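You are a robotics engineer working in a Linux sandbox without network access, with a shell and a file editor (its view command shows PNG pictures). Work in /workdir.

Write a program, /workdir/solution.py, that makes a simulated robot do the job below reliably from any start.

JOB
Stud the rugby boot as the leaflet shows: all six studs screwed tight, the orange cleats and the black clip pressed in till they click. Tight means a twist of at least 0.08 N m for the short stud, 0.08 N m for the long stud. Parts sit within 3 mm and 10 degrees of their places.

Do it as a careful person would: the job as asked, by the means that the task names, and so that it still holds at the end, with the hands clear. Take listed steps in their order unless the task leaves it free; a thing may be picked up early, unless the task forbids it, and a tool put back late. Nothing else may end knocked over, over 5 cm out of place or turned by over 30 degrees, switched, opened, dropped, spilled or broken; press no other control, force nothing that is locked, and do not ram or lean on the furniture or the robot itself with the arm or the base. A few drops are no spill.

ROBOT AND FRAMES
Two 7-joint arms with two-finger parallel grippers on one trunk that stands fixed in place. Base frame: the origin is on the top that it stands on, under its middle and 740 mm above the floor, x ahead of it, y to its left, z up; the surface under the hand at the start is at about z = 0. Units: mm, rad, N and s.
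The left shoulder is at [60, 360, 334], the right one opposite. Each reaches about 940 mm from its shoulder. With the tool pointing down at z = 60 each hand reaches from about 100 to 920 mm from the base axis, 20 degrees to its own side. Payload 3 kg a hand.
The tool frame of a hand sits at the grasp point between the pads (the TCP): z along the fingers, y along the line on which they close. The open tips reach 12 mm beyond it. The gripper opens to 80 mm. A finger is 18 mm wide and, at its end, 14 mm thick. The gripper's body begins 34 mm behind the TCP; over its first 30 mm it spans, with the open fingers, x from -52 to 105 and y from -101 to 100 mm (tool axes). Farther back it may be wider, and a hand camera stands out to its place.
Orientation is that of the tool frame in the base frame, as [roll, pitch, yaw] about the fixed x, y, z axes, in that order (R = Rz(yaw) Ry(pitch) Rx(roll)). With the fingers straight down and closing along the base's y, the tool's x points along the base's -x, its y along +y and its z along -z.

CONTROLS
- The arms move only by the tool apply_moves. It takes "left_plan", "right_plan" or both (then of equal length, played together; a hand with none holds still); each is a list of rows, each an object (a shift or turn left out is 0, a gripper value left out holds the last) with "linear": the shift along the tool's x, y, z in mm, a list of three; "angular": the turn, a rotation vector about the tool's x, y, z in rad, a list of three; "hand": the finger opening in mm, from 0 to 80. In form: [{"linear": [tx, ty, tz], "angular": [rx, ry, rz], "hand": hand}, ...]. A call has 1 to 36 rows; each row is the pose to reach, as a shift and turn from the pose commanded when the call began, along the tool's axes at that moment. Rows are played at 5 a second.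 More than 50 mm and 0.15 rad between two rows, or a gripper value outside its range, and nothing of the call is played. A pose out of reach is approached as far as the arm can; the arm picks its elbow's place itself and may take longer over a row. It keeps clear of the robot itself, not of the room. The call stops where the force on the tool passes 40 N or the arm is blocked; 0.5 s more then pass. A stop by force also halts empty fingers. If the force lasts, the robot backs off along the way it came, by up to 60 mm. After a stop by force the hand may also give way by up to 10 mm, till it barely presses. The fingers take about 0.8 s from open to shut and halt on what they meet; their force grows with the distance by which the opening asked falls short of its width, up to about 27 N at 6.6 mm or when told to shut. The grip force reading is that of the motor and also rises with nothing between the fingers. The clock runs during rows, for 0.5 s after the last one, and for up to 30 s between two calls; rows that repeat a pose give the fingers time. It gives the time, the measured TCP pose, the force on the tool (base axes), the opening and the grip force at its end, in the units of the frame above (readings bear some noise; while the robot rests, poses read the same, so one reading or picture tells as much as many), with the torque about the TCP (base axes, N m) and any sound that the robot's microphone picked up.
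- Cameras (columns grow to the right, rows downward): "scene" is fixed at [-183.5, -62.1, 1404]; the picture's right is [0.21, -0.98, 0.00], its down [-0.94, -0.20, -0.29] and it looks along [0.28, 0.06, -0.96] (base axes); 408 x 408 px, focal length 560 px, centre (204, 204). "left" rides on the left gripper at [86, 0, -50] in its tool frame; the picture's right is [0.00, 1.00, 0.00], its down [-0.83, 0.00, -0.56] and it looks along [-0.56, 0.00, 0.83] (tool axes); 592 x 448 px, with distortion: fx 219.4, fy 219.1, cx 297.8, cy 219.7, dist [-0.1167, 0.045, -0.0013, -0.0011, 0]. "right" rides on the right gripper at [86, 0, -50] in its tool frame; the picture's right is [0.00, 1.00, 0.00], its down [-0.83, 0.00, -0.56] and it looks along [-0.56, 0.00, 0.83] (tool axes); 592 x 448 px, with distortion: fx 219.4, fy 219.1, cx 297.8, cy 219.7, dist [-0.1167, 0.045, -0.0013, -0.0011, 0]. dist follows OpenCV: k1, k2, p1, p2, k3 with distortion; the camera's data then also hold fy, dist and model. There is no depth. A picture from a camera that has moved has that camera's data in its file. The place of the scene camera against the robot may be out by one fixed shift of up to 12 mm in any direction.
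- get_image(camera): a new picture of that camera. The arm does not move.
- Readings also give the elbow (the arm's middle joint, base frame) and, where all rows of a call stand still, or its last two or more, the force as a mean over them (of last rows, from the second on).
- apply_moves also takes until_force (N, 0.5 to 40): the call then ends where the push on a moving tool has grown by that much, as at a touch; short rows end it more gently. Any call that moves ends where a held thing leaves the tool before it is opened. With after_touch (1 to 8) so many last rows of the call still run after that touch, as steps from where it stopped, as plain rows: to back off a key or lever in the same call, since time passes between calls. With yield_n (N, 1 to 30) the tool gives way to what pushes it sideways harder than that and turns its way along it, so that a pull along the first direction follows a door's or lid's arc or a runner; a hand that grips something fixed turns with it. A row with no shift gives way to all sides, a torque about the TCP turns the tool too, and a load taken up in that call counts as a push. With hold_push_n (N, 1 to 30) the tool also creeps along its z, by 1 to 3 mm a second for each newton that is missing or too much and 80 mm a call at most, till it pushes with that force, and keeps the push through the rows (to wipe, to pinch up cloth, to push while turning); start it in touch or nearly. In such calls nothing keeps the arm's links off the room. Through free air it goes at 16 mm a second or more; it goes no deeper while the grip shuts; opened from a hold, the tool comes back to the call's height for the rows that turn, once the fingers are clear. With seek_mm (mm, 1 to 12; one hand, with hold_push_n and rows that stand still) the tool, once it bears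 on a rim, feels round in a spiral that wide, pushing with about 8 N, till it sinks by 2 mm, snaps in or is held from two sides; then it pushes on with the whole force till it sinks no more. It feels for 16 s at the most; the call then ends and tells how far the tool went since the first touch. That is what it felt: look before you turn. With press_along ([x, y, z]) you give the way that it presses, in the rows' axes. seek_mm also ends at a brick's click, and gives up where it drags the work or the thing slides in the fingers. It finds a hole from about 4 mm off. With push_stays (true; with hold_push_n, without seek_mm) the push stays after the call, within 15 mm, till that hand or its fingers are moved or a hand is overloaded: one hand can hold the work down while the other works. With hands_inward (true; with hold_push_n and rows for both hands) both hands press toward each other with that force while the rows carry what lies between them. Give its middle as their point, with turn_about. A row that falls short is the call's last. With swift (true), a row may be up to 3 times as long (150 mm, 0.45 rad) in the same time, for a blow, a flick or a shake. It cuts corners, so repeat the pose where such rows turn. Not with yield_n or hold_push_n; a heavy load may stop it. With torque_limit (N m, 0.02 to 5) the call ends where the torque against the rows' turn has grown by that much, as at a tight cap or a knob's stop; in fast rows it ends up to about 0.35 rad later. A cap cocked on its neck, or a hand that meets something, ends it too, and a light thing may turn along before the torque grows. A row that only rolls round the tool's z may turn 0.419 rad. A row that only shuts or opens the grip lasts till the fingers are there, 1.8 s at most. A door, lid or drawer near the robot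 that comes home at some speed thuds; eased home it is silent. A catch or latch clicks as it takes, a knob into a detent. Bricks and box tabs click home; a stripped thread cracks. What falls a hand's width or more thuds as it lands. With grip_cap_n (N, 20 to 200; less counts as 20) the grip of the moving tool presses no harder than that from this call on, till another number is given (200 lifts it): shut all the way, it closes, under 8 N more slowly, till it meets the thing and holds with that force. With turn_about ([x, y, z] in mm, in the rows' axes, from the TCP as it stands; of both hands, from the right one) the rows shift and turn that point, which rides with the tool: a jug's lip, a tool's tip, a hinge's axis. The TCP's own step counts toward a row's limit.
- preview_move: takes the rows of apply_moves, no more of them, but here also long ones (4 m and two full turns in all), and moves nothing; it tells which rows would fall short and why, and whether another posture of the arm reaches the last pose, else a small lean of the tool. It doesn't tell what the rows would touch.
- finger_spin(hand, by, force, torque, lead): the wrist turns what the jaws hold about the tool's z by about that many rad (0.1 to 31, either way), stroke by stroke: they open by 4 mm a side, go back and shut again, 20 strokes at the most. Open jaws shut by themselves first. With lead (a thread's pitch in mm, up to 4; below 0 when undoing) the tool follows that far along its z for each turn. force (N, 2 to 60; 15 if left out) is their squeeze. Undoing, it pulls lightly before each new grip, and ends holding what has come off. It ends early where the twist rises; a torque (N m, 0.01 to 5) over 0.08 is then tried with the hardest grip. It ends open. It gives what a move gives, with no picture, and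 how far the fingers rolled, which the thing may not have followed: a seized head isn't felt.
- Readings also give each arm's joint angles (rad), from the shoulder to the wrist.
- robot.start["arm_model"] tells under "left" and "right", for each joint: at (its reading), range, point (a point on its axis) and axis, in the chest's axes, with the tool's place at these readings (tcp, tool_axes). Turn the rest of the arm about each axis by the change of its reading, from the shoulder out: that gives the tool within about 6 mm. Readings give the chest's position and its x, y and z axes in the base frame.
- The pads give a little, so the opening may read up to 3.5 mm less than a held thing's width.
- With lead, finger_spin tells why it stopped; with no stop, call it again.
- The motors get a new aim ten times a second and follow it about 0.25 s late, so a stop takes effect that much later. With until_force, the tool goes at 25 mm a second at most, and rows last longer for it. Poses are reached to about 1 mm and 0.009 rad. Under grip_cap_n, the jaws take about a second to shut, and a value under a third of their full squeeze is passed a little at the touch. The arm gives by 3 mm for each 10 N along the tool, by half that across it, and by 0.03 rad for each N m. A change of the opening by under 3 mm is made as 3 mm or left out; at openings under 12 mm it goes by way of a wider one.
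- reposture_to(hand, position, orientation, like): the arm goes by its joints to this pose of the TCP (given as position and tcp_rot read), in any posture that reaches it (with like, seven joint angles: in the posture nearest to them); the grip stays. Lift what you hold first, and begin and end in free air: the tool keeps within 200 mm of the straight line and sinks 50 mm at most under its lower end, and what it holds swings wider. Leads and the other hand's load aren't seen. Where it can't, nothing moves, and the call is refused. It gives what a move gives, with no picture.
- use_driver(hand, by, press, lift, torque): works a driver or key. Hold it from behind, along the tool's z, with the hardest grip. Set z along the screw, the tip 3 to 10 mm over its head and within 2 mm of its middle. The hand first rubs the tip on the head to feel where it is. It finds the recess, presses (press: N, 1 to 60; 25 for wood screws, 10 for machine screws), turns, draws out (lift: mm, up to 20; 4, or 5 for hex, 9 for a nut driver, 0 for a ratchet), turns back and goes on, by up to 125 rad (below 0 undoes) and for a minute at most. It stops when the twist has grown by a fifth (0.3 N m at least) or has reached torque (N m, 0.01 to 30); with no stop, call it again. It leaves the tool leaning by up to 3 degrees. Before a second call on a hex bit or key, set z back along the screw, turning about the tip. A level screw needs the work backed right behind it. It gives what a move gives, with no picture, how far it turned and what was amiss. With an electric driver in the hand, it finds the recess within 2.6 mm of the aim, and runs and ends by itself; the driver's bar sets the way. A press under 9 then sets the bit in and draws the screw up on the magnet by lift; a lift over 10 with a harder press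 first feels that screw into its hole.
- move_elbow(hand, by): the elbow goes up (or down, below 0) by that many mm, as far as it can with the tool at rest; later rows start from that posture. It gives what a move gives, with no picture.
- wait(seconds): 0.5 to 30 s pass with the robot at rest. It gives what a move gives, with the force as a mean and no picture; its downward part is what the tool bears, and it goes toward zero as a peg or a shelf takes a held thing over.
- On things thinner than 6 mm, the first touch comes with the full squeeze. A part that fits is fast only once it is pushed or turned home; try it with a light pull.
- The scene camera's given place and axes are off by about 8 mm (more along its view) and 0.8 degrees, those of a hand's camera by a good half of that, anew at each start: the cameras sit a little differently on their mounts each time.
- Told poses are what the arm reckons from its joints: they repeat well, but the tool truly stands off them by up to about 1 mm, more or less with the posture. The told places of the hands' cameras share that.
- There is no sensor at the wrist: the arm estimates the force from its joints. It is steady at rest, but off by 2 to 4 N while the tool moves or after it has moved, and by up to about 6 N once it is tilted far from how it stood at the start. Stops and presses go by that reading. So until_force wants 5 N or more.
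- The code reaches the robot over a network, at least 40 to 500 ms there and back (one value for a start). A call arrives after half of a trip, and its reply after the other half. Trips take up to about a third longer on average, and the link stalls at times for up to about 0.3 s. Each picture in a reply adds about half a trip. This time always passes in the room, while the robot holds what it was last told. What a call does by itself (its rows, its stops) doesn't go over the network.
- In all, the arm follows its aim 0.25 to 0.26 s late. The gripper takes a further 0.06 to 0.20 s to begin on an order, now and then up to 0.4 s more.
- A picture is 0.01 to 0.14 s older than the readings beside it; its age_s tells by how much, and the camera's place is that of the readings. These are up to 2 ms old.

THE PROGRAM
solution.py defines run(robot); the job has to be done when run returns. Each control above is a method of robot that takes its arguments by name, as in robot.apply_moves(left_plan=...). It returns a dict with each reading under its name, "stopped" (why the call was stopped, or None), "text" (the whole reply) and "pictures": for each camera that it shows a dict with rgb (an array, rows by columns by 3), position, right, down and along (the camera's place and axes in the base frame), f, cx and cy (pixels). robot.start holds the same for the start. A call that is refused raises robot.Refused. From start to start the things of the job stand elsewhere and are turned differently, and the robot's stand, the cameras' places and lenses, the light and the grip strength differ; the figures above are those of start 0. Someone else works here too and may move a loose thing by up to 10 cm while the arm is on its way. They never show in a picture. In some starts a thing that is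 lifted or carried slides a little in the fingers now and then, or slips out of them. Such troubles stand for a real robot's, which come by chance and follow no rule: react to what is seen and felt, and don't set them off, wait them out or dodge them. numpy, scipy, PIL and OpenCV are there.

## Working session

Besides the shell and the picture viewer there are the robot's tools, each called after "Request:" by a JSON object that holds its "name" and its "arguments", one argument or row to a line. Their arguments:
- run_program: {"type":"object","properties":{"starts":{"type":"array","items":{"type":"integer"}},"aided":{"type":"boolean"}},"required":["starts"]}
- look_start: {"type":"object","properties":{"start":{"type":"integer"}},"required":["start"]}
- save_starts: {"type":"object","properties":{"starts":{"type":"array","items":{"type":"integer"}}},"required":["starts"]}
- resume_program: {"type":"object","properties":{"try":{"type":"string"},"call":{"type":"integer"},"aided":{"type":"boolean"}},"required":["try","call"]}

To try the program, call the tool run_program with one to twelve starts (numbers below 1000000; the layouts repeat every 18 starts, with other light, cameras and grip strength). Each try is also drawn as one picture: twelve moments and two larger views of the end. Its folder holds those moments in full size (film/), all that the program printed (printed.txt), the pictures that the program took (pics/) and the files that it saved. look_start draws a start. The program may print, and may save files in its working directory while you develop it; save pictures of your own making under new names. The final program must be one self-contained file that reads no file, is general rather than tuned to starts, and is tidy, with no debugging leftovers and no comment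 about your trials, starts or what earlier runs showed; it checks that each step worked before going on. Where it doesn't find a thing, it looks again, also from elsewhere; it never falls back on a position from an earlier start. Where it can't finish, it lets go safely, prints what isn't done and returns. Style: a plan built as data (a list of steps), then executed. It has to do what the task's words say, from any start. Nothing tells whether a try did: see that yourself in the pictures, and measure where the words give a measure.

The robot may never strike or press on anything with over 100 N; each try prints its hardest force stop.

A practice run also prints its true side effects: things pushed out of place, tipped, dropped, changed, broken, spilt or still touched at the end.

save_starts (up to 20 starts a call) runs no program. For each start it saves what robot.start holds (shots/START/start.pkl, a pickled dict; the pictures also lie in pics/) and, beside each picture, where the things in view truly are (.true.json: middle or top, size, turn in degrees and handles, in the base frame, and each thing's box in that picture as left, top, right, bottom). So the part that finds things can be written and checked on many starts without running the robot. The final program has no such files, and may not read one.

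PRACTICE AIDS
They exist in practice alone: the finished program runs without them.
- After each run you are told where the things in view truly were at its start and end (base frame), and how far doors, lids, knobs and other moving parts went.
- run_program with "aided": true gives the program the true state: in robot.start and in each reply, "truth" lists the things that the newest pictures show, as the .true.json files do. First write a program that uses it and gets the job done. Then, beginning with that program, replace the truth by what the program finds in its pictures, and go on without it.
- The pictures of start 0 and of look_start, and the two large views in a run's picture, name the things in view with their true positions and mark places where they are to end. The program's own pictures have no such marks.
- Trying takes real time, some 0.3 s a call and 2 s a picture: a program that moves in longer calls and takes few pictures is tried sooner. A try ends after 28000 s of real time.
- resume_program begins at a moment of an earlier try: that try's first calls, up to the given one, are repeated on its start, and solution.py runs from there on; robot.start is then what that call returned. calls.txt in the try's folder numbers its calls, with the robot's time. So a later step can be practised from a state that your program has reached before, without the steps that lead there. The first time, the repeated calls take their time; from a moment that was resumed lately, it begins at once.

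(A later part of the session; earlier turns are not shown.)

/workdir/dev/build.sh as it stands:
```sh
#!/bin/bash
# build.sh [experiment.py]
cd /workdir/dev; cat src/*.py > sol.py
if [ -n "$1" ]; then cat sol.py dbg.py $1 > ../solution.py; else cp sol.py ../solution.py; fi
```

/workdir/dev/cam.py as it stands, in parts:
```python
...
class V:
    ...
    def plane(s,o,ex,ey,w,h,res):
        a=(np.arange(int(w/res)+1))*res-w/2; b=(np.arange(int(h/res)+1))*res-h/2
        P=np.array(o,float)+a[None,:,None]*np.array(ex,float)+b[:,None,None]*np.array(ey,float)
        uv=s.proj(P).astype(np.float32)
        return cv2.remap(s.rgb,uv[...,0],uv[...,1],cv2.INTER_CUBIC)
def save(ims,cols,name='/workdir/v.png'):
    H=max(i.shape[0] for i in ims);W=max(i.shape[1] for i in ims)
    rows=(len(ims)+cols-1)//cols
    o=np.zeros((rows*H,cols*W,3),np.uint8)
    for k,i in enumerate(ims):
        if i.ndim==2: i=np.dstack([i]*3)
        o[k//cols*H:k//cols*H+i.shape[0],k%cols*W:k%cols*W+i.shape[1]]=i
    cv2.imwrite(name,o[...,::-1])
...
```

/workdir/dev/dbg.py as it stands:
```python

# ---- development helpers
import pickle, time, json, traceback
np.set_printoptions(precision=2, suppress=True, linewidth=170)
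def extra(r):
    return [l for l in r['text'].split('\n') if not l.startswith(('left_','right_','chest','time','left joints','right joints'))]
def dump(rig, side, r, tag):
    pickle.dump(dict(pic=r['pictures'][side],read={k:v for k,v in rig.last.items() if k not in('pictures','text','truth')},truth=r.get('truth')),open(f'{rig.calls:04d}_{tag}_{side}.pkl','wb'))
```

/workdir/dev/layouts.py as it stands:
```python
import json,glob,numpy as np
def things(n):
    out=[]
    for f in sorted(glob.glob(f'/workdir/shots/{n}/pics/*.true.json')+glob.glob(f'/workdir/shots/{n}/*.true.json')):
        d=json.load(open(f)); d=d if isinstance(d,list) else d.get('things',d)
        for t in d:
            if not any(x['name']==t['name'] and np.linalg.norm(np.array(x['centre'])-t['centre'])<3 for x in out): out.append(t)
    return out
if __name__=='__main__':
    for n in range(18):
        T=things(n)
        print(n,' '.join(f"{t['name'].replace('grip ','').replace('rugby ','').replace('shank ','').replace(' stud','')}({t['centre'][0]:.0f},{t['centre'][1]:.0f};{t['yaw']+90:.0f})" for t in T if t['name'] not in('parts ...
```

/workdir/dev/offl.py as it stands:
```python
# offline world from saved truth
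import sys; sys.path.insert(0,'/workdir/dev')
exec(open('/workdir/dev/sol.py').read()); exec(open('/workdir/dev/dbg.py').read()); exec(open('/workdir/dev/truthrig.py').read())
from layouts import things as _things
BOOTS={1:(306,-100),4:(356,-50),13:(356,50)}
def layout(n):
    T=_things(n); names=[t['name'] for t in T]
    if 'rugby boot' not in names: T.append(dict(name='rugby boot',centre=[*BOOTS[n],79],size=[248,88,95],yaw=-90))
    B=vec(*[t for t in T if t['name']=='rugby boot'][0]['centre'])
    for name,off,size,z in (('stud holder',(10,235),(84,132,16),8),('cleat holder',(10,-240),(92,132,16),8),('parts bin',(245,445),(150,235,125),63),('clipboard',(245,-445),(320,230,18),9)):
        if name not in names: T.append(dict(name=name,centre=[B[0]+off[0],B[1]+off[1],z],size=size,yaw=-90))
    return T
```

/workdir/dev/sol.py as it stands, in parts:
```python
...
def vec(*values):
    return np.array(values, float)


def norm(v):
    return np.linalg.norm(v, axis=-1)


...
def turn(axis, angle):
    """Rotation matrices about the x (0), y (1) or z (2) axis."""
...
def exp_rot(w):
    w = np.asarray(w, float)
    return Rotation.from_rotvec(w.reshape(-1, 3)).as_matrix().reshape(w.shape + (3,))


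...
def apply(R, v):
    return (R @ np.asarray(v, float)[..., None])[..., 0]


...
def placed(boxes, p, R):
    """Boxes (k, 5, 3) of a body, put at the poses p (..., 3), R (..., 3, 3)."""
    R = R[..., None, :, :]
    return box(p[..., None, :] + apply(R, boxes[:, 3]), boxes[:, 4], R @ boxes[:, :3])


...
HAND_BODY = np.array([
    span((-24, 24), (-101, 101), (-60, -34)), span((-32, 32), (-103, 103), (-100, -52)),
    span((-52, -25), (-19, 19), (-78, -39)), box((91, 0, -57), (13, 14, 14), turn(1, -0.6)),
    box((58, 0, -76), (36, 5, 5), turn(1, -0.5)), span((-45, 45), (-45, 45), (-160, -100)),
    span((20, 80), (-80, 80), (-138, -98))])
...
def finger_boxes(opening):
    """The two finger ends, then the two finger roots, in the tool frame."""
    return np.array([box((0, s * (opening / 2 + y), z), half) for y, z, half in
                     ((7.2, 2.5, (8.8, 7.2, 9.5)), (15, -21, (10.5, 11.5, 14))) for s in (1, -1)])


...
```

View /workdir/v.png

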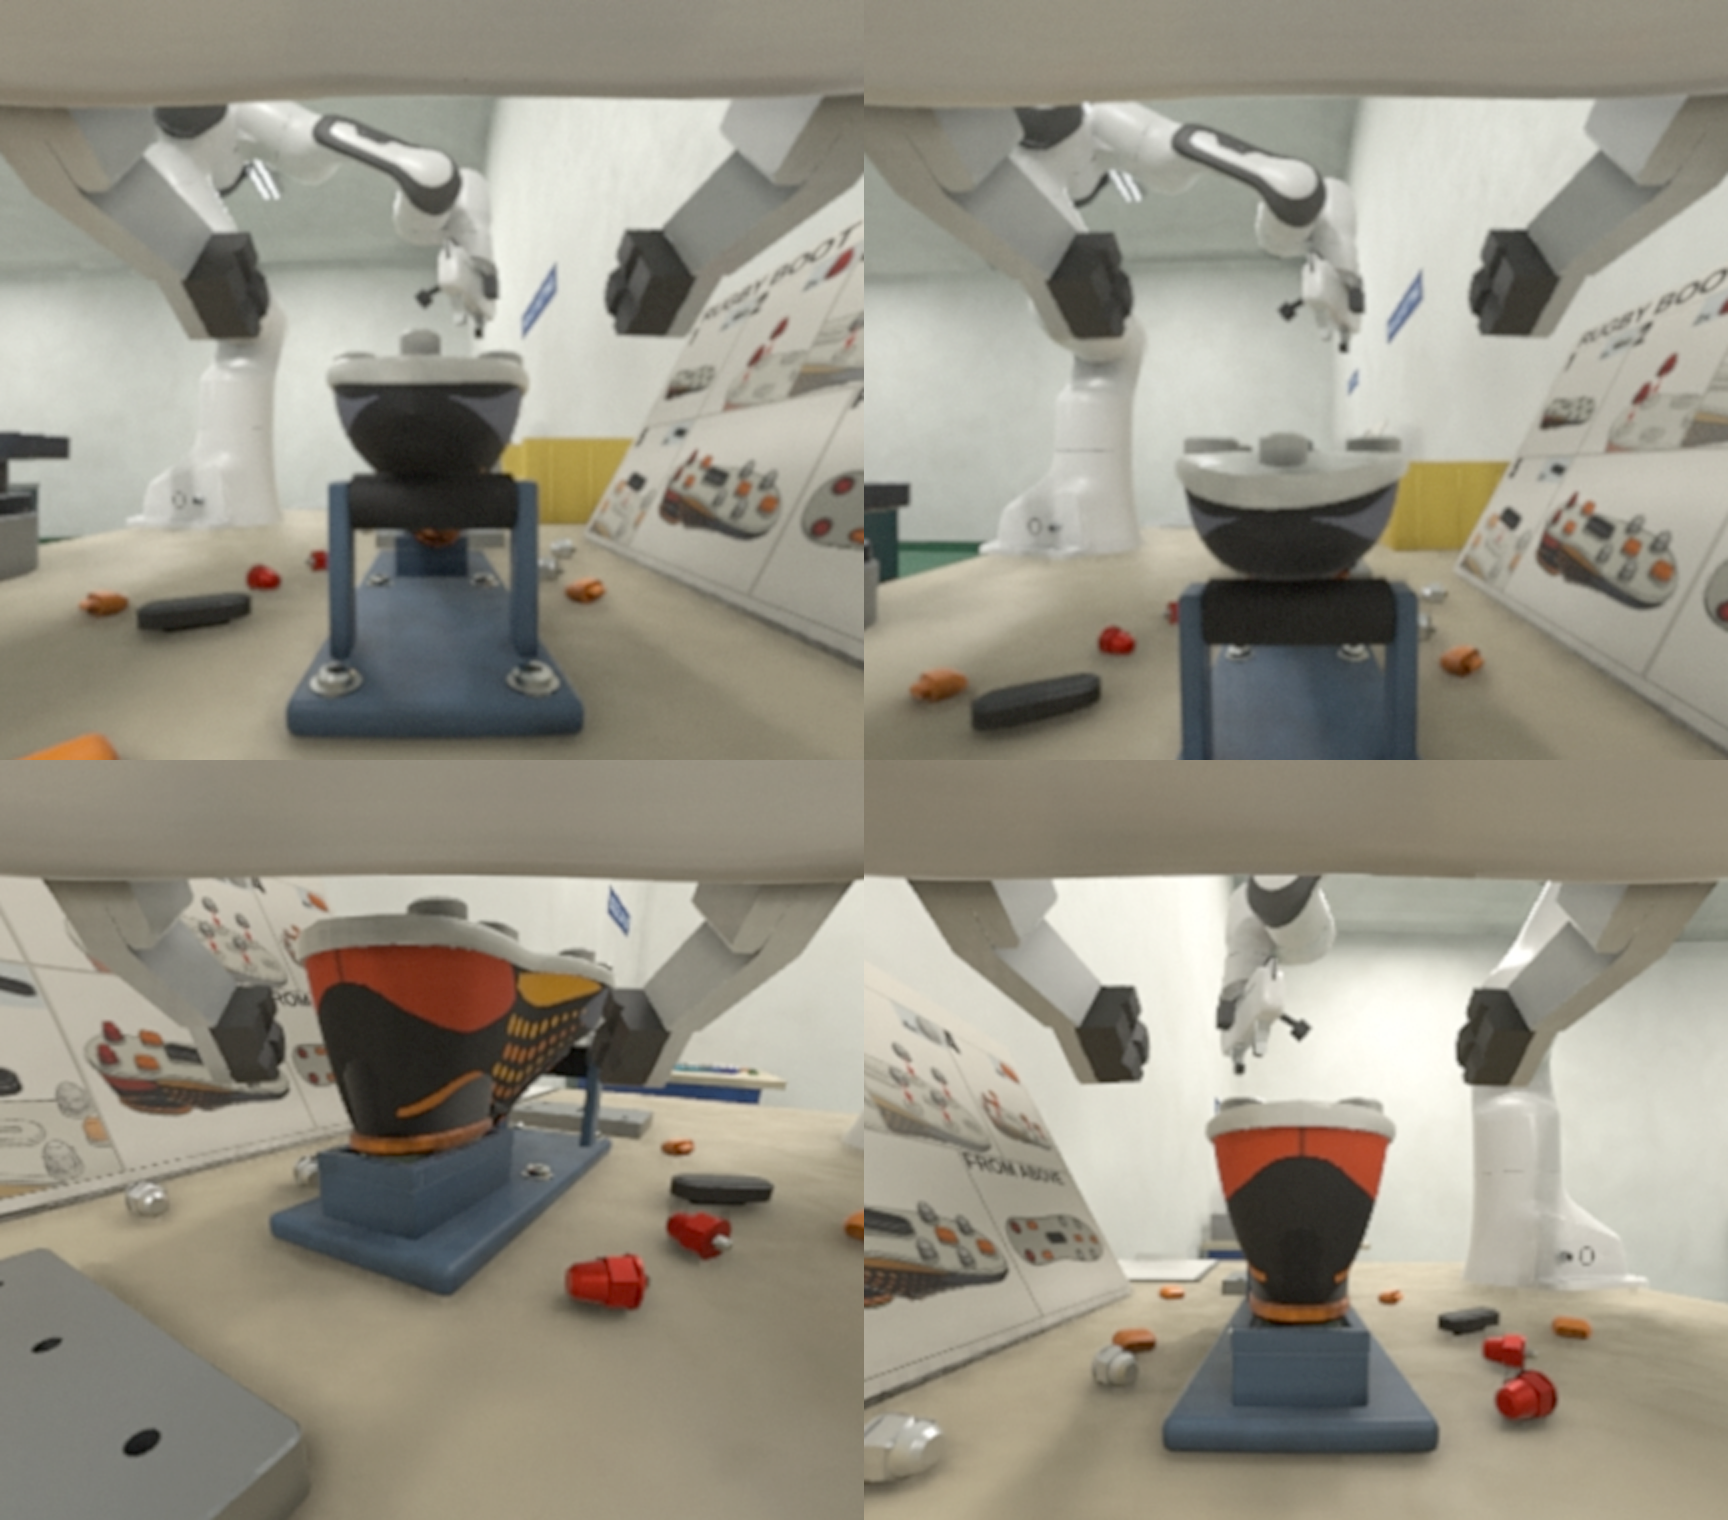

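```bash
cd /workdir
cat dev/ba1.py; python3 - <<'EOF'
import sys; sys.path.insert(0,'/workdir/dev')
from cam import *
fs=sorted(glob.glob('/workdir/runs/007_start7/*calib*.pkl'))[:4]+sorted(glob.glob('/workdir/runs/007_start10/*calib*.pkl'))[3:7]
ims=[]
for f in fs:
    v=V(f); ims.append(v.plane((356,150,122),(0,-1,0),(-1,0,0),290,130,0.33))
print(v.pic.keys())
save(ims,2)
EOF
```

```text
from cam import *
vs=[V(f) for f in sorted(glob.glob('../runs/005_start0/boot*pkl'))]
px=[(102,85),(102,164),(339,61),(425,70),(339,180),(425,182),(175,79),(175,167),(382,123),(478,131),(258,118)]
P=np.array([[256-(y*0.5-60),-50-(x*0.5-140),127] for x,y in px])
def contour(hl,r,n=40):
    a=np.arange(n)*2*np.pi/n+np.pi/n; N=np.c_[np.cos(a),np.sin(a),0*a]
    C=N*r+np.c_[0*a,np.sign(np.sin(a))*hl,0*a]
    if hl>0:
        t=np.linspace(-hl,hl,8)
        C=np.vstack([C,np.c_[0*t+r,t,0*t],np.c_[0*t-r,t,0*t]]); N=np.vstack([N,np.tile([1,0,0],(8,1)),np.tile([-1,0,0],(8,1))])
    return C,N
shape=[(0,4.5)]*6+[(4.5,2.8)]*4+[(13,2.8)]
def meas(v,p,sh,rng):
    C,N=contour(*sh); t=np.arange(-rng,rng+.01,0.1)
    uv=v.proj(p+C[:,None]+N[:,None]*t[None,:,None])
    if uv[...,0].min()<5 or uv[...,0].max()>586 or uv[...,1].min()<5 or uv[...,1].max()>380: return None
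    im=v.rgb[...,2].astype(np.float32) if sh[0]==0 else v.rgb.mean(2).astype(np.float32)
    pr=ndi.map_coordinates(im,[uv[...,1],uv[...,0]],order=3)
    g=ndi.gaussian_filter1d(pr,3,axis=1,order=1)
    d=t[g.argmax(1)]
    A=np.c_[N[:,:2],np.ones(len(N))]
    if sh[0]: A=np.c_[A,np.abs(N[:,1])]
    f=least_squares(lambda x:A@x-d,np.zeros(A.shape[1]),loss='soft_l1',f_scale=0.2).x
    return v.proj(p+[f[0],f[1],0]),f[2:]
e=np.zeros(6)
for it,rng in enumerate((3.5,2.5,1.5,1.2,1.2)):
    obs=[];sz={}
    for i,v in enumerate(vs):
        v.fix(e)
        for j in range(11):
            m=meas(v,P[j],shape[j],rng)
            if m: obs.append((i,j,m[0])); sz.setdefault(j,[]).append(m[1])
    def res(x):
        Q=x[6:].reshape(-1,3)
        for v in vs: v.fix(np.r_[x[:3],x[3:6]/100])
        return np.concatenate([vs[i].proj(Q[j])-uv for i,j,uv in obs])
    f=least_squares(res,np.r_[e[:3],e[3:]*100,P.ravel()],loss='soft_l1',f_scale=0.5)
    e=np.r_[f.x[:3],f.x[3:6]/100];P=f.x[6:].reshape(-1,3)
    print(e[:3],np.degrees(e[3:]),np.sqrt(np.mean(f.fun**2)))
for j in range(11): print(P[j]-[256,-50,0],np.median(sz[j],0))
r=f.fun.reshape(-1,2)
for i in range(len(vs)):
    k=[n for n,o in enumerate(obs) if o[0]==i]; print(i,r[k].mean(0),r[k].std(0))
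np.save('e0r.npy',e)
dict_keys(['position', 'right', 'down', 'along', 'f', 'cx', 'cy', 'fy', 'dist', 'model', 'age_s', 'rgb'])
```

View /workdir/v.png

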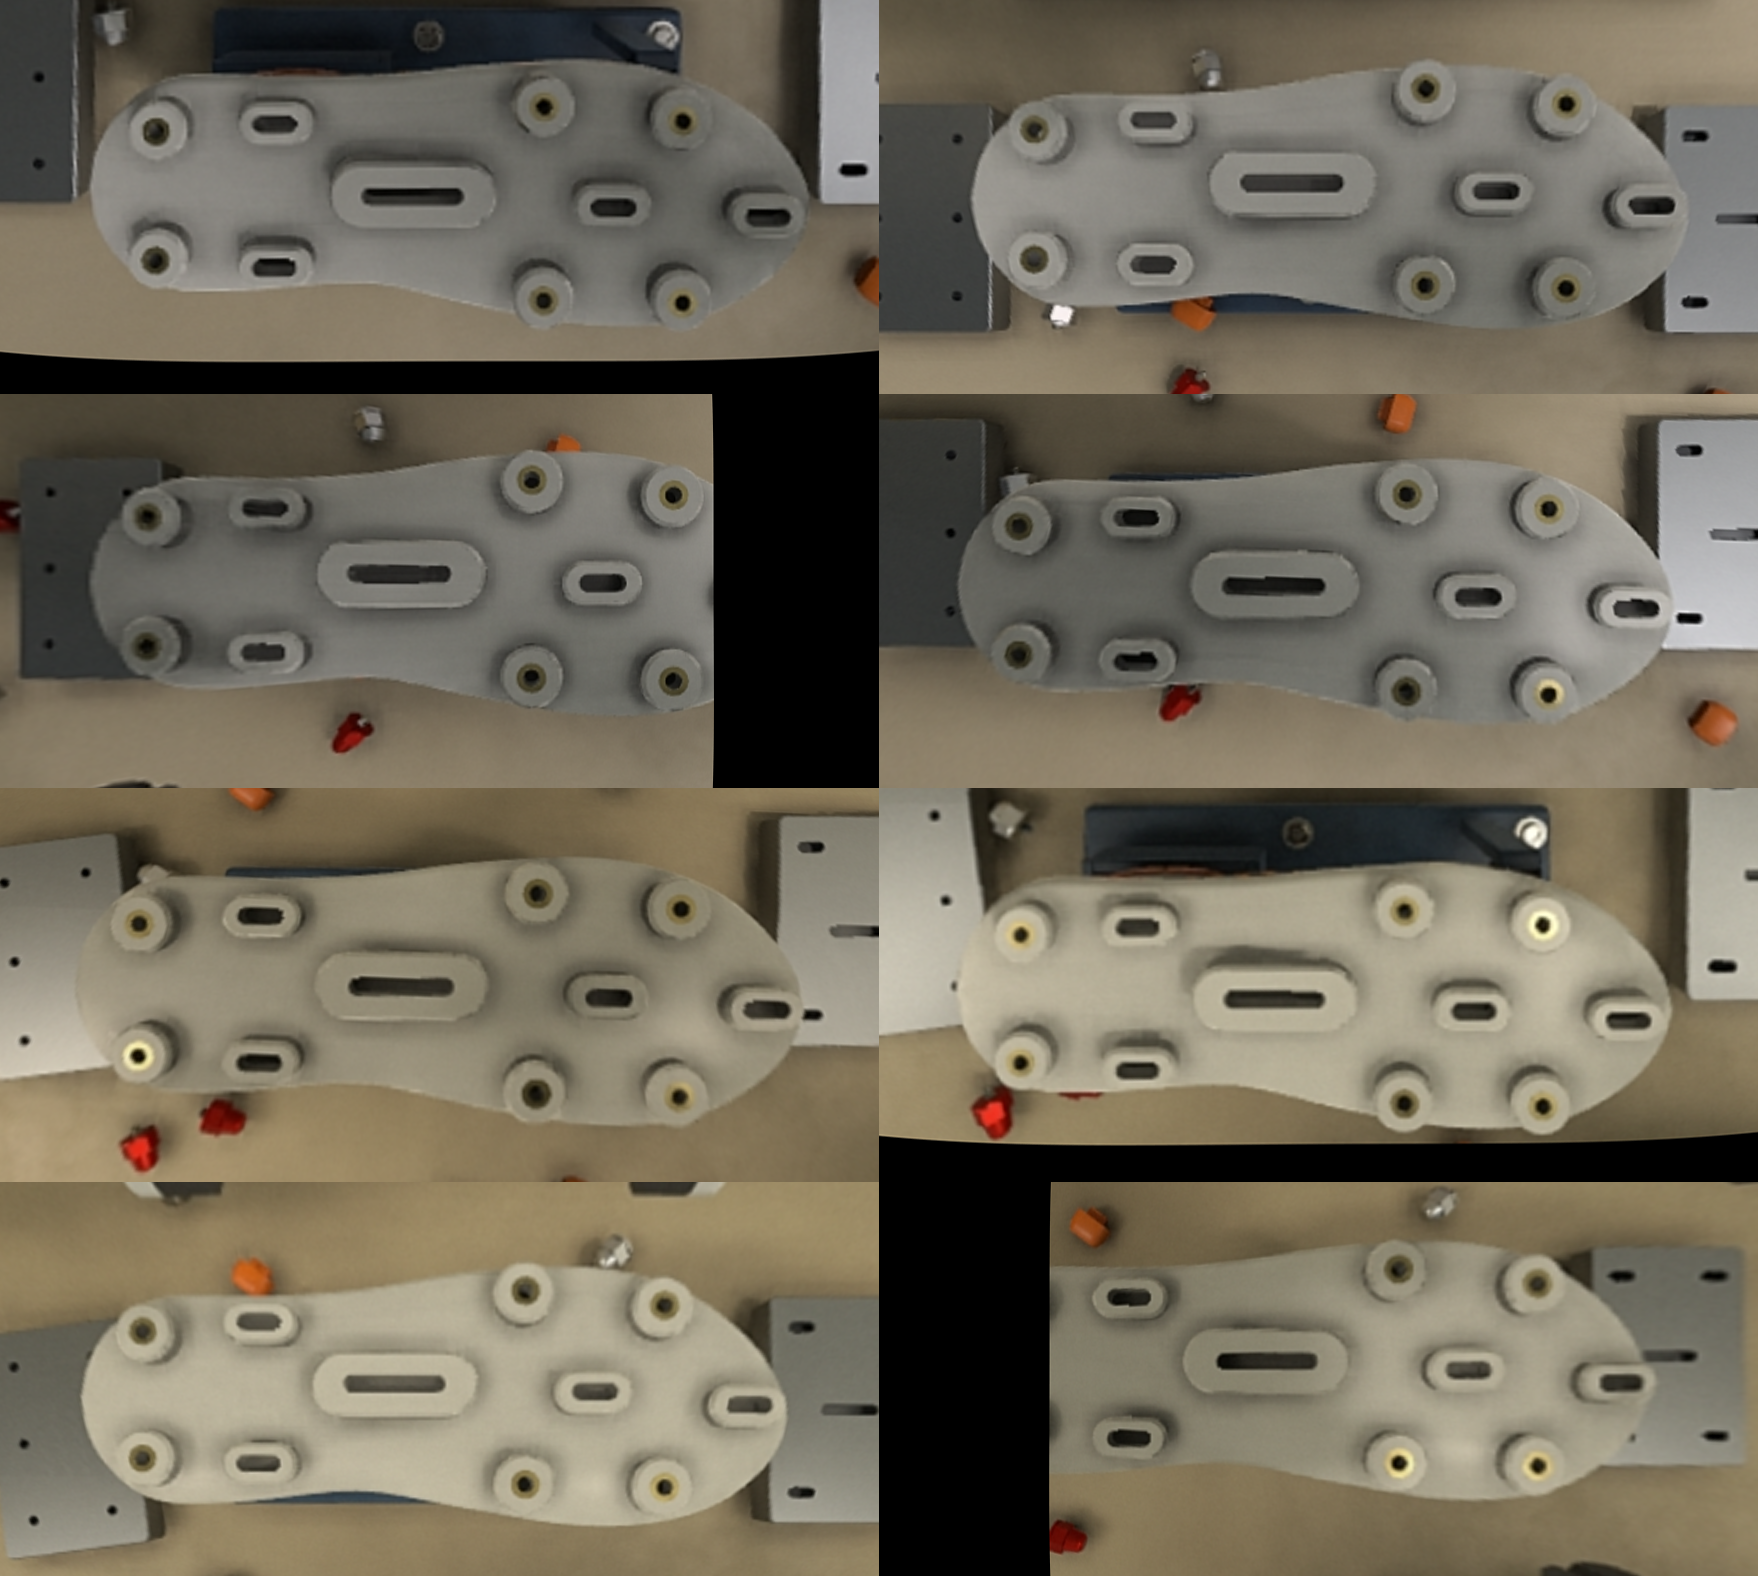

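```bash
cd /workdir/dev; cat > src/40_view.py <<'EOF'


# ---------------------------------------------------------------- pictures

CAMERA_AT = vec(86, 0, -50)


class View:
    """A hand camera's picture, with the pose of the hand that took it."""

    def __init__(self, picture, arm):
        self.rgb = picture["rgb"].astype(np.float32)
        self.side, self.hand, self.hand_boxes = arm.side, arm.measured(), arm.hand_boxes()
        self.focal, self.centre = vec(picture["f"], picture["fy"]), vec(picture["cx"], picture["cy"])
        self.dist = vec(*picture["dist"])
        u, _, vt = np.linalg.svd(np.stack([picture["right"], picture["down"], picture["along"]], 1))
        self.told = vec(*picture["position"]), u @ vt
        self.correct(arm.camera_fix)

    def correct(self, fix):
        """Allow for the camera's shift (mm) and turn (0.01 rad) on its mount."""
        self.p, self.R = self.told[0] + self.told[1] @ fix[:3], self.told[1] @ exp_rot(fix[3:] / 100)

    def project(self, points):
        X = (points - self.p) @ self.R
        xy = np.clip(X[..., :2] / np.maximum(X[..., 2:], 1e-3), -4, 4)
        k1, k2, p1, p2, k3 = self.dist
        r2, cross = (xy * xy).sum(-1, keepdims=True), 2 * xy.prod(-1, keepdims=True)
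        bent = xy * (1 + r2 * (k1 + r2 * (k2 + r2 * k3))) + cross * vec(p1, p2) + (r2 + 2 * xy * xy) * vec(p2, p1)
        return bent * self.focal + self.centre

    def shows(self, points):
        """Whether points lie in the picture, clear of the hand itself."""
        u, v = np.moveaxis(self.project(points), -1, 0)
        inside = (u > 3) & (u < self.rgb.shape[1] - 4) & (v > 3) & (v < 0.87 * self.rgb.shape[0])
        return inside & ~hidden(self.p, points, placed(self.hand_boxes[:4], *self.hand), 3.0)

    def sample(self, points):
        """Colours at a grid of points (rows, columns, 3)."""
        uv = self.project(points).astype(np.float32)
        return np.maximum(cv2.remap(self.rgb, uv, None, cv2.INTER_CUBIC, borderMode=cv2.BORDER_REPLICATE), 0)


def hidden(eye, points, boxes, grow=0.0):
    """Whether one of the boxes lies between the eye and each point."""
    blocked = np.zeros(points.shape[:-1], bool)
    for b in boxes:
        start, way = (eye - b[3]) @ b[:3], (points - eye) @ b[:3] + 1e-9
        middle, half = -start / way, (b[4] + grow) / np.abs(way)
        blocked |= np.maximum((middle - half).max(-1), 0) < np.minimum((middle + half).min(-1), 1)
    return blocked


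def grid(origin, R, half_x, half_y, pitch):
    """Points of the plane through origin along the x (rows) and y (columns) of R."""
    x, y = (np.arange(-round(h / pitch), round(h / pitch) + 1) * pitch for h in (half_x, half_y))
    return origin + x[:, None, None] * R[:, 0] + y[None, :, None] * R[:, 1]


def tones(rgb):
    """Brightness, redness and yellowness, all as logarithms, so that shade alters only the first."""
    r, g, b = np.moveaxis(np.log(rgb + 8), -1, 0)
    return np.stack([(r + g + b) / 3, r - g, g - b], -1)


def stadium(half_length, radius, n=32):
    """Points and outward normals of a slot's outline along y (a circle if half_length is 0)."""
    angle = (np.arange(n) + 0.5) * 2 * np.pi / n
    normals = np.stack([np.cos(angle), np.sin(angle), 0 * angle], 1)
    points = normals * radius + np.sign(normals) * vec(0, half_length, 0)
    sides = [(vec(s * radius, y, 0), vec(s, 0, 0)) for s in (1, -1)
             for y in np.linspace(-half_length, half_length, int(half_length * 1.5))]
    return np.array([*points, *(s[0] for s in sides)]), np.array([*normals, *(s[1] for s in sides)])
EOF
cat > src/45_boot.py <<'EOF'


# ---------------------------------------------------------------- the boot

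@dataclass(eq=False)
class Place:
    """A socket or slot: the part that it takes, and its mouth in the boot's frame (heel toward +y)."""
    kind: str
    at: np.ndarray


PLACES = [Place(kind, vec(*at)) for kind, at in (
    ("long stud", (19.6, 94.1, -1.6)), ("long stud", (-22.1, 96.4, -4.4)),
    ("short stud", (30.8, -29.7, 2.5)), ("short stud", (-30.4, -29.7, 2.6)),
    ("short stud", (26.1, -73.6, 2.5)), ("short stud", (-31.1, -73.3, 4.2)),
    ("cleat", (23.1, 57.1, -3.1)), ("cleat", (-23.7, 57.2, -3.2)),
    ("cleat", (-1.1, -51.7, 2.5)), ("cleat", (-5.0, -101.8, 0.7)),
    ("clip", (1.7, 11.8, 0.9)))]
MOUTHS = {"long stud": (0.0, 4.5), "short stud": (0.0, 4.5), "cleat": (4.5, 2.7), "clip": (13.3, 2.7)}
SOLE_Z = 123.0


def boot_axes(pose):
    """Origin and axes of the boot from x, y, z (mm) and roll, pitch, yaw (0.01 rad)."""
    return pose[:3], turn(2, pose[5] / 100) @ turn(1, pose[4] / 100) @ turn(0, pose[3] / 100)


def mouth_scores(view, points, pitch):
    """For each kind of place, how much each point of a grid on the sole looks like its mouth."""
    tone = tones(view.sample(points))
    dark = (tone[..., 0] - 2 * tone[..., 2]).astype(np.float32)
    shown, scores = view.shows(points), {}
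    for kind, (half_length, radius) in MOUTHS.items():
        x, y, _ = np.moveaxis(grid(np.zeros(3), np.eye(3), radius + 4, half_length + radius + 4, pitch), -1, 0)
        out = np.hypot(x, np.maximum(np.abs(y) - half_length, 0))
        pattern = np.clip((out - radius) / max(pitch, 1), -0.5, 0.5) + np.clip((out - 2.4) / max(pitch, 1), -0.5, 0.5)
        pad = [(n // 2, n // 2) for n in pattern.shape]
        score = cv2.matchTemplate(np.pad(dark, pad, "edge"), pattern.astype(np.float32), cv2.TM_CCOEFF_NORMED)
        scores[kind] = np.maximum(score, 0) ** 2 * shown
    return scores


def match_sole(views, pose, places, reach, turns, pitch):
    """The boot's pose, within reach of a guess, at which the given places show best, and how well."""
    origin, R = boot_axes(pose)
    n, spare = round(reach / pitch), round(115 / pitch)
    points = grid(origin, R, (n + spare) * pitch, (n + spare) * pitch, pitch)
    each = [mouth_scores(view, points, pitch) for view in views]
    loose = np.ones((2 * round(2 / pitch) + 1,) * 2, np.uint8)
    scores = {kind: np.mean([cv2.GaussianBlur(cv2.dilate(s[kind], loose), None, 1) for s in each], 0) for kind in MOUTHS}
    far = norm(grid(np.zeros(3), np.eye(3), n * pitch, n * pitch, pitch)) / reach
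    found = []
    for angle in turns:
        corners = np.round(apply(turn(2, angle), [place.at for place in places])[:, :2] / pitch).astype(int) + spare
        total = np.mean([scores[place.kind][i:i + 2 * n + 1, j:j + 2 * n + 1]
                         for place, (i, j) in zip(places, corners)], 0) - 0.03 * far - 0.1 * abs(angle)
        i, j = np.unravel_index(total.argmax(), total.shape)
        found.append((total[i, j], np.r_[points[i + spare, j + spare], pose[3:5], pose[5] + 100 * angle]))
    return max(found, key=lambda f: f[0])[::-1]


def trace_mouth(view, pose, place):
    """Pixels on the outline of a place's mouth, or None if it does not show clearly."""
    origin, R = boot_axes(pose)
    patch = grid(origin + R @ place.at, R, 12, 24, 0.5)
    score = mouth_scores(view, patch, 0.5)[place.kind][15:-15, 39:-39]
    middle = patch[15:-15, 39:-39][np.unravel_index(score.argmax(), score.shape)]
    outline, normals = (v @ R.T for v in stadium(*MOUTHS[place.kind]))
    if score.max() < 0.35 or not view.shows(middle + outline).all():
        return None
    steps = np.arange(-2.0, 2.01, 0.1)
    for reach in (1.3, 0.8):
        tone = tones(view.sample(middle + outline[:, None] + normals[:, None] * steps[:, None])) * vec(1, 0, -2)
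        slope = ndimage.gaussian_filter1d(tone, 2.5, axis=1, order=1)
        edge = np.maximum(slope.sum(-1), 0) if place.kind in ("cleat", "clip") else norm(slope)
        offsets = steps[(edge * (np.abs(steps) < reach)).argmax(1)]
        A = np.c_[normals @ R[:, :2], np.ones(len(normals)), (outline @ R[:, 1]) * (normals @ R[:, 0]) / 10]
        A[:, 3] *= MOUTHS[place.kind][0] > 0
        fit = least_squares(lambda x: A @ x - offsets, np.zeros(4), loss="cauchy", f_scale=0.2)
        middle = middle + R[:, :2] @ fit.x[:2]
    if np.median(np.abs(fit.fun)) > 0.3:
        return None
    along = (R[:, 1] + R[:, 0] * fit.x[3] / 10) * MOUTHS[place.kind][0] / 2
    return view.project(np.array([middle - along, middle + along]))


def fit_boot(views, pose, places, fix=None):
    """Refine the boot's pose, and with fix also the camera's mount; gives them and the places seen."""
    x = np.r_[pose, np.zeros(6) if fix is None else fix]
    for _ in range(2):
        seen = [(view, place, uv) for view in views for place in places
                if (uv := trace_mouth(view, x[:6], place)) is not None]

        def errors(x):
            origin, R = boot_axes(x[:6])
            for view in views * (fix is not None):
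                view.correct(x[6:])
            ends = [view.project(origin + (place.at + np.outer((-0.5, 0.5), (0, MOUTHS[place.kind][0], 0))) @ R.T) - uv
                    for view, place, uv in seen]
            level = np.r_[x[2] - SOLE_Z, x[3:5]] * (0.4 if len(seen) > 5 else 2.0)
            return np.r_[np.ravel(ends), level, (x[:6] - pose) * 0.01, x[6:] * vec(0.05, 0.05, 0.05, 0.3, 0.3, 0.3)]

        x = least_squares(errors, x, loss="soft_l1", f_scale=0.5).x
        misses = np.abs(errors(x)[:4 * len(seen)]).reshape(-1, 4).max(1, initial=0)
    return x[:6], x[6:], [place for (_, place, _), miss in zip(seen, misses) if miss < 2.0]
EOF
./build.sh; cat >> offl.py <<'EOF'
import glob
class FakeArm:
    def __init__(s,d,side): s.side=side; s.d=d; s.camera_fix=np.zeros(6)
    def measured(s): r=s.d['read']; return vec(*r[s.side+'_position']),Rotation.from_euler('xyz',r[s.side+'_tcp_rot']).as_matrix()
    def hand_boxes(s): return np.vstack([finger_boxes(s.d['read'][s.side+'_finger_gap']),HAND_BODY])
def load(f):
    d=pickle.load(open(f,'rb')); v=View(d['pic'],FakeArm(d,'left' if f.endswith('left.pkl') else 'right')); v.d=d; v.f=f
    if d.get('fix') is not None: v.correct(d['fix'])
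    return v
def loads(pat): return [load(f) for f in sorted(glob.glob('/workdir/runs/'+pat))]
def save(ims,cols,name='/workdir/v.png'):
    H=max(i.shape[0] for i in ims);W=max(i.shape[1] for i in ims)
    o=np.zeros(((len(ims)+cols-1)//cols*H,cols*W,3),np.uint8)
    for k,i in enumerate(ims):
        if i.ndim==2: i=np.dstack([i]*3)
        o[k//cols*H:k//cols*H+i.shape[0],k%cols*W:k%cols*W+i.shape[1]]=np.clip(i,0,255)
    cv2.imwrite(name,o[...,::-1])
EOF
cat > t_boot.py <<'EOF'
exec(open('/workdir/dev/offl.py').read())
sets=[]
for run,side in (('007_start7','right'),('007_start7','left'),('007_start10','right'),('007_start10','left'),('005_start0','right')):
    sv=loads(f'{run}/*survey_{side}.pkl'); cv=loads(f'{run}/*calib_{side}.pkl') or loads(f'{run}/boot*')
    t=time.time()
    if sv: pose,sc=match_sole(sv,vec(330,0,SOLE_Z,0,0,0),PLACES,220,np.radians(np.arange(-20,21,2)),1.5); print('coarse',pose,sc,time.time()-t)
    else: pose=vec(256,-50,SOLE_Z,0,0,0)
    pose,sc=match_sole(cv,pose,PLACES,20,np.radians(np.arange(-6,7,1)),1); print('near',pose,sc,time.time()-t)
    pose,fix,seen=fit_boot(cv,pose,PLACES,np.zeros(6)); print(run,side,pose,fix,len(seen),len(cv)*11,time.time()-t)
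    pose,fix,seen=fit_boot(cv,pose,PLACES,fix); print(run,side,pose,fix,len(seen),len(cv)*11,time.time()-t)
    sets.append((cv,pose,fix,[(v,j,uv.mean(0)) for v in cv for j,p in enumerate(PLACES) if (uv:=trace_mouth(v,pose,p)) is not None]))
P0=np.array([p.at for p in PLACES])
def res(x):
    P=x[:33].reshape(-1,3); out=[]
    for k,(cv,_,_,obs) in enumerate(sets):
        y=x[33+12*k:45+12*k]; o,R=boot_axes(y[:6])
        for v in cv: v.correct(y[6:])
        out+=[v.project(o+R@P[j])-uv for v,j,uv in obs]
    pr=[(x[33+12*k:39+12*k]-vec(*((356,150) if k<4 else (256,-50)),SOLE_Z,0,0,0))*0.3 for k in range(5)]
    return np.r_[np.ravel(out),np.ravel(pr)]
f=least_squares(res,np.r_[P0.ravel(),np.ravel([np.r_[s[1],s[2]] for s in sets])],loss='soft_l1',f_scale=0.4)
print(np.sqrt(np.mean(f.fun**2))); print(np.c_[f.x[:33].reshape(-1,3),f.x[:33].reshape(-1,3)-P0]); print(f.x[33:].reshape(-1,12))
EOF
python3 t_boot.py
```

```text
coarse [358.5 151.5 123.    0.    0.    0. ] 0.2351927693742915 0.8048632144927979
near [357.5  147.5  123.     0.     0.    -1.75] 0.5680292179370205 1.1333138942718506
007_start7 right [357.   149.47 123.31  -0.03  -0.56  -0.15] [ 3.19 -1.65  3.87 -0.11 -0.26 -0.15] 42 44 3.053558111190796
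007_start7 right [356.99 149.46 123.21  -0.03  -0.65  -0.08] [ 3.25 -1.58  4.   -0.03 -0.29 -0.21] 42 44 4.812252998352051
coarse [360. 144. 123.   0.   0.   0.] 0.3953521573889253 0.686762809753418
near [357.   144.   123.     0.     0.    -1.75] 0.5482931591360672 0.8956482410430908
007_start7 left [356.73 149.24 122.6   -0.18  -0.69  -0.25] [ 3.35 -0.68  3.38  0.85  0.07  0.26] 28 33 2.5245985984802246
007_start7 left [356.71 149.21 122.01  -0.27  -0.65  -0.37] [ 3.4  -1.08  3.95  0.72  0.    0.38] 28 33 3.8624937534332275
coarse [361.5 154.5 123.    0.    0.    0. ] 0.21280545601808795 0.6333394050598145
near [357.5  150.5  123.     0.     0.    -1.75] 0.4610796174831268 0.9756777286529541
007_start10 right [357.62 150.61 123.63  -0.07  -0.62  -0.22] [-1.4  -4.36  4.96 -0.22  0.67 -0.1 ] 42 44 3.2137975692749023
007_start10 right [357.61 150.61 123.37  -0.04  -0.9   -0.22] [-1.31 -4.68  5.14 -0.39  0.61 -0.1 ] 42 44 5.260513782501221
coarse [352.5 151.5 123.    0.    0.    0. ] 0.49317535018749864 0.7648649215698242
near [351.5 151.5 123.    0.    0.    0. ] 0.4975866780281067 0.9908521175384521
007_start10 left [352.86 157.56 122.95  -0.49  -1.3   -0.51] [ 5.24 -0.63  2.38 -0.57 -0.37  0.39] 23 33 2.2540788650512695
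007_start10 left [352.88 157.49 122.66  -0.55  -1.43  -0.54] [ 5.39 -0.81  2.66 -0.65 -0.51  0.38] 23 33 3.5653038024902344
near [256. -51. 123.   0.   0.   0.] 0.7310412631034852 0.6731822490692139
005_start0 right [256.01 -49.94 122.88   0.22  -0.63  -0.01] [ 0.08 -0.8  -2.27 -0.82 -0.13  0.09] 90 99 4.495827674865723
005_start0 right [256.03 -49.93 123.     0.18  -0.58   0.01] [ 0.01 -0.79 -2.37 -0.85 -0.09  0.08] 91 99 7.486575603485107
0.26976735073819175
[[  20.82   96.4    -3.77    1.22    2.3    -2.17]
 [ -21.45   96.71   -4.09    0.65    0.31    0.31]
 [  31.21  -29.58    3.15    0.41    0.12    0.65]
 [ -30.02  -29.45    2.94    0.38    0.25    0.34]
 [  26.6   -73.54    2.89    0.5     0.06    0.39]
 [ -30.93  -73.36    3.01    0.17   -0.06   -1.19]
 [  23.64   57.34   -2.78    0.54    0.24    0.32]
 [ -23.21   57.36   -2.61    0.49    0.16    0.59]
 [  -0.67  -51.46    3.05    0.43    0.24    0.55]
 [  -4.69 -101.53    1.32    0.31    0.27    0.62]
 [   2.2    12.11    1.37    0.5     0.31    0.47]]
[[356.51 149.18 123.1   -0.04   0.19   0.06   3.27  -1.47   3.63  -0.02  -0.3   -0.22]
 [356.37 149.07 122.83  -0.18   0.17  -0.14   3.34  -0.4    2.75   0.89   0.15   0.26]
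 [357.14 150.36 123.07   0.07   0.07   0.04  -1.51  -4.55   5.12  -0.3    0.79  -0.25]
 [352.43 157.11 123.26  -0.01  -0.57  -0.09   4.31  -0.38   1.62  -0.56   0.19   0.24]
 [255.51 -50.19 122.72   0.15   0.09   0.13   0.27  -0.64  -2.66  -0.79  -0.22   0.05]]
```

```bash
cd /workdir/dev; python3 - <<'EOF'
exec(open('/workdir/dev/offl.py').read())
for v in loads('007_start10/*'+'.pkl'):
    print(v.f[-22:],[(t['centre'],t['yaw'],t['tilt']) for t in v.d['truth'] if 'boot' in t['name']],v.hand[0],v.d['pic']['age_s'], (v.told[0]-v.hand[0])@v.hand[1])
cv=loads('007_start10/*calib_left.pkl')
for v in cv:
    pose,sc=match_sole([v],vec(356,150,123,0,0,0),PLACES,20,np.radians(np.arange(-6,7,1)),1)
    pose,fix,seen=fit_boot([v],pose,PLACES); print(pose,len(seen))
EOF
```

```text
/0003_survey_right.pkl [([356.0, 150.0, 79.0], -90.0, 0)] [ 455.9 -109.6  287.6] 0.083 [ 85.1    0.28 -51.05]
/0005_survey_right.pkl [([356.0, 150.0, 79.0], -90.0, 0)] [ 245.7 -119.7  286.9] 0.074 [ 85.25   0.02 -51.02]
/0007_survey_right.pkl [([356.0, 150.0, 79.0], -90.0, 0)] [ 356.  -299.8  287.3] 0.095 [ 85.87   0.61 -50.67]
0/0009_calib_right.pkl [([356.0, 150.0, 79.0], -90.0, 0)] [501.4 150.8 217.5] 0.081 [ 85.23  -0.56 -50.45]
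0/0011_calib_right.pkl [([356.0, 150.0, 79.0], -90.0, 0)] [393.9 149.9 187. ] 0.089 [ 85.41   0.24 -50.8 ]
0/0013_calib_right.pkl [([356.0, 150.0, 79.0], -90.0, 0)] [356.2 194.8 184. ] 0.092 [ 86.12  -0.69 -50.32]
0/0015_calib_right.pkl [([356.0, 150.0, 79.0], -90.0, 0)] [312.3 153.1 194. ] 0.088 [ 86.98   0.27 -49.92]
0/0018_survey_left.pkl [([356.0, 150.0, 79.0], -90.0, 0)] [455.1 179.7 287.1] 0.09 [ 85.13   0.59 -50.94]
0/0020_survey_left.pkl [([356.0, 150.0, 79.0], -90.0, 0)] [245.3 130.3 287.5] 0.098 [ 84.38  -0.08 -50.85]
0/0022_survey_left.pkl [([356.0, 150.0, 79.0], -90.0, 0)] [365.2 380.5 287.7] 0.096 [ 85.    -0.48 -50.4 ]
10/0024_calib_left.pkl [([356.0, 150.0, 79.0], -90.0, 0)] [501.6 149.4 216.9] 0.099 [ 85.31   0.22 -51.08]
10/0026_calib_left.pkl [([356.0, 150.0, 79.0], -90.0, 0)] [393.  150.5 186.2] 0.099 [ 84.94  -0.29 -50.97]
10/0028_calib_left.pkl [([356.0, 150.0, 79.0], -90.0, 0)] [356.6 105.9 183.9] 0.087 [ 85.87   0.87 -50.25]
0/0032_close_right.pkl [([356.0, 150.0, 79.0], -90.0, 0)] [253.8 320.9  61. ] 0.097 [ 85.23  -0.7  -50.05]
10/0036_close_left.pkl [([356.0, 150.0, 79.0], -90.0, 0)] [410.  456.1  62.6] 0.085 [ 86.6    0.43 -50.43]
10/0038_close_left.pkl [([356.0, 150.0, 79.0], -90.0, 0)] [501.  308.6  62.9] 0.087 [ 85.4    0.1  -49.97]
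10/0041_close_left.pkl [([356.0, 150.0, 79.0], -90.0, 0)] [407.2 321.9  60.1] 0.1 [ 86.62   0.84 -50.24]
10/0044_close_left.pkl [([356.0, 150.0, 79.0], -90.0, 0)] [ 181.6 -171.7   59.9] 0.08 [ 85.23  -0.01 -50.44]
10/0046_close_left.pkl [([356.0, 150.0, 79.0], -90.0, 0)] [205.5  68.2  60.9] 0.101 [ 85.3   -0.38 -50.14]
0/0050_close_right.pkl [([356.0, 150.0, 79.0], -90.0, 0)] [193.  -15.6  61.4] 0.105 [ 87.16   0.62 -48.65]
0/0053_close_right.pkl [([356.0, 150.0, 79.0], -90.0, 0)] [180.9 124.1  62.1] 0.086 [ 85.58  -0.58 -50.43]
[352.08 152.46 125.77  -0.13  -0.73  -0.18] 10
[351.97 152.78 125.25  -0.27  -0.61  -0.  ] 11
[360.11 155.65 124.52   0.09  -1.68   0.07] 9
```

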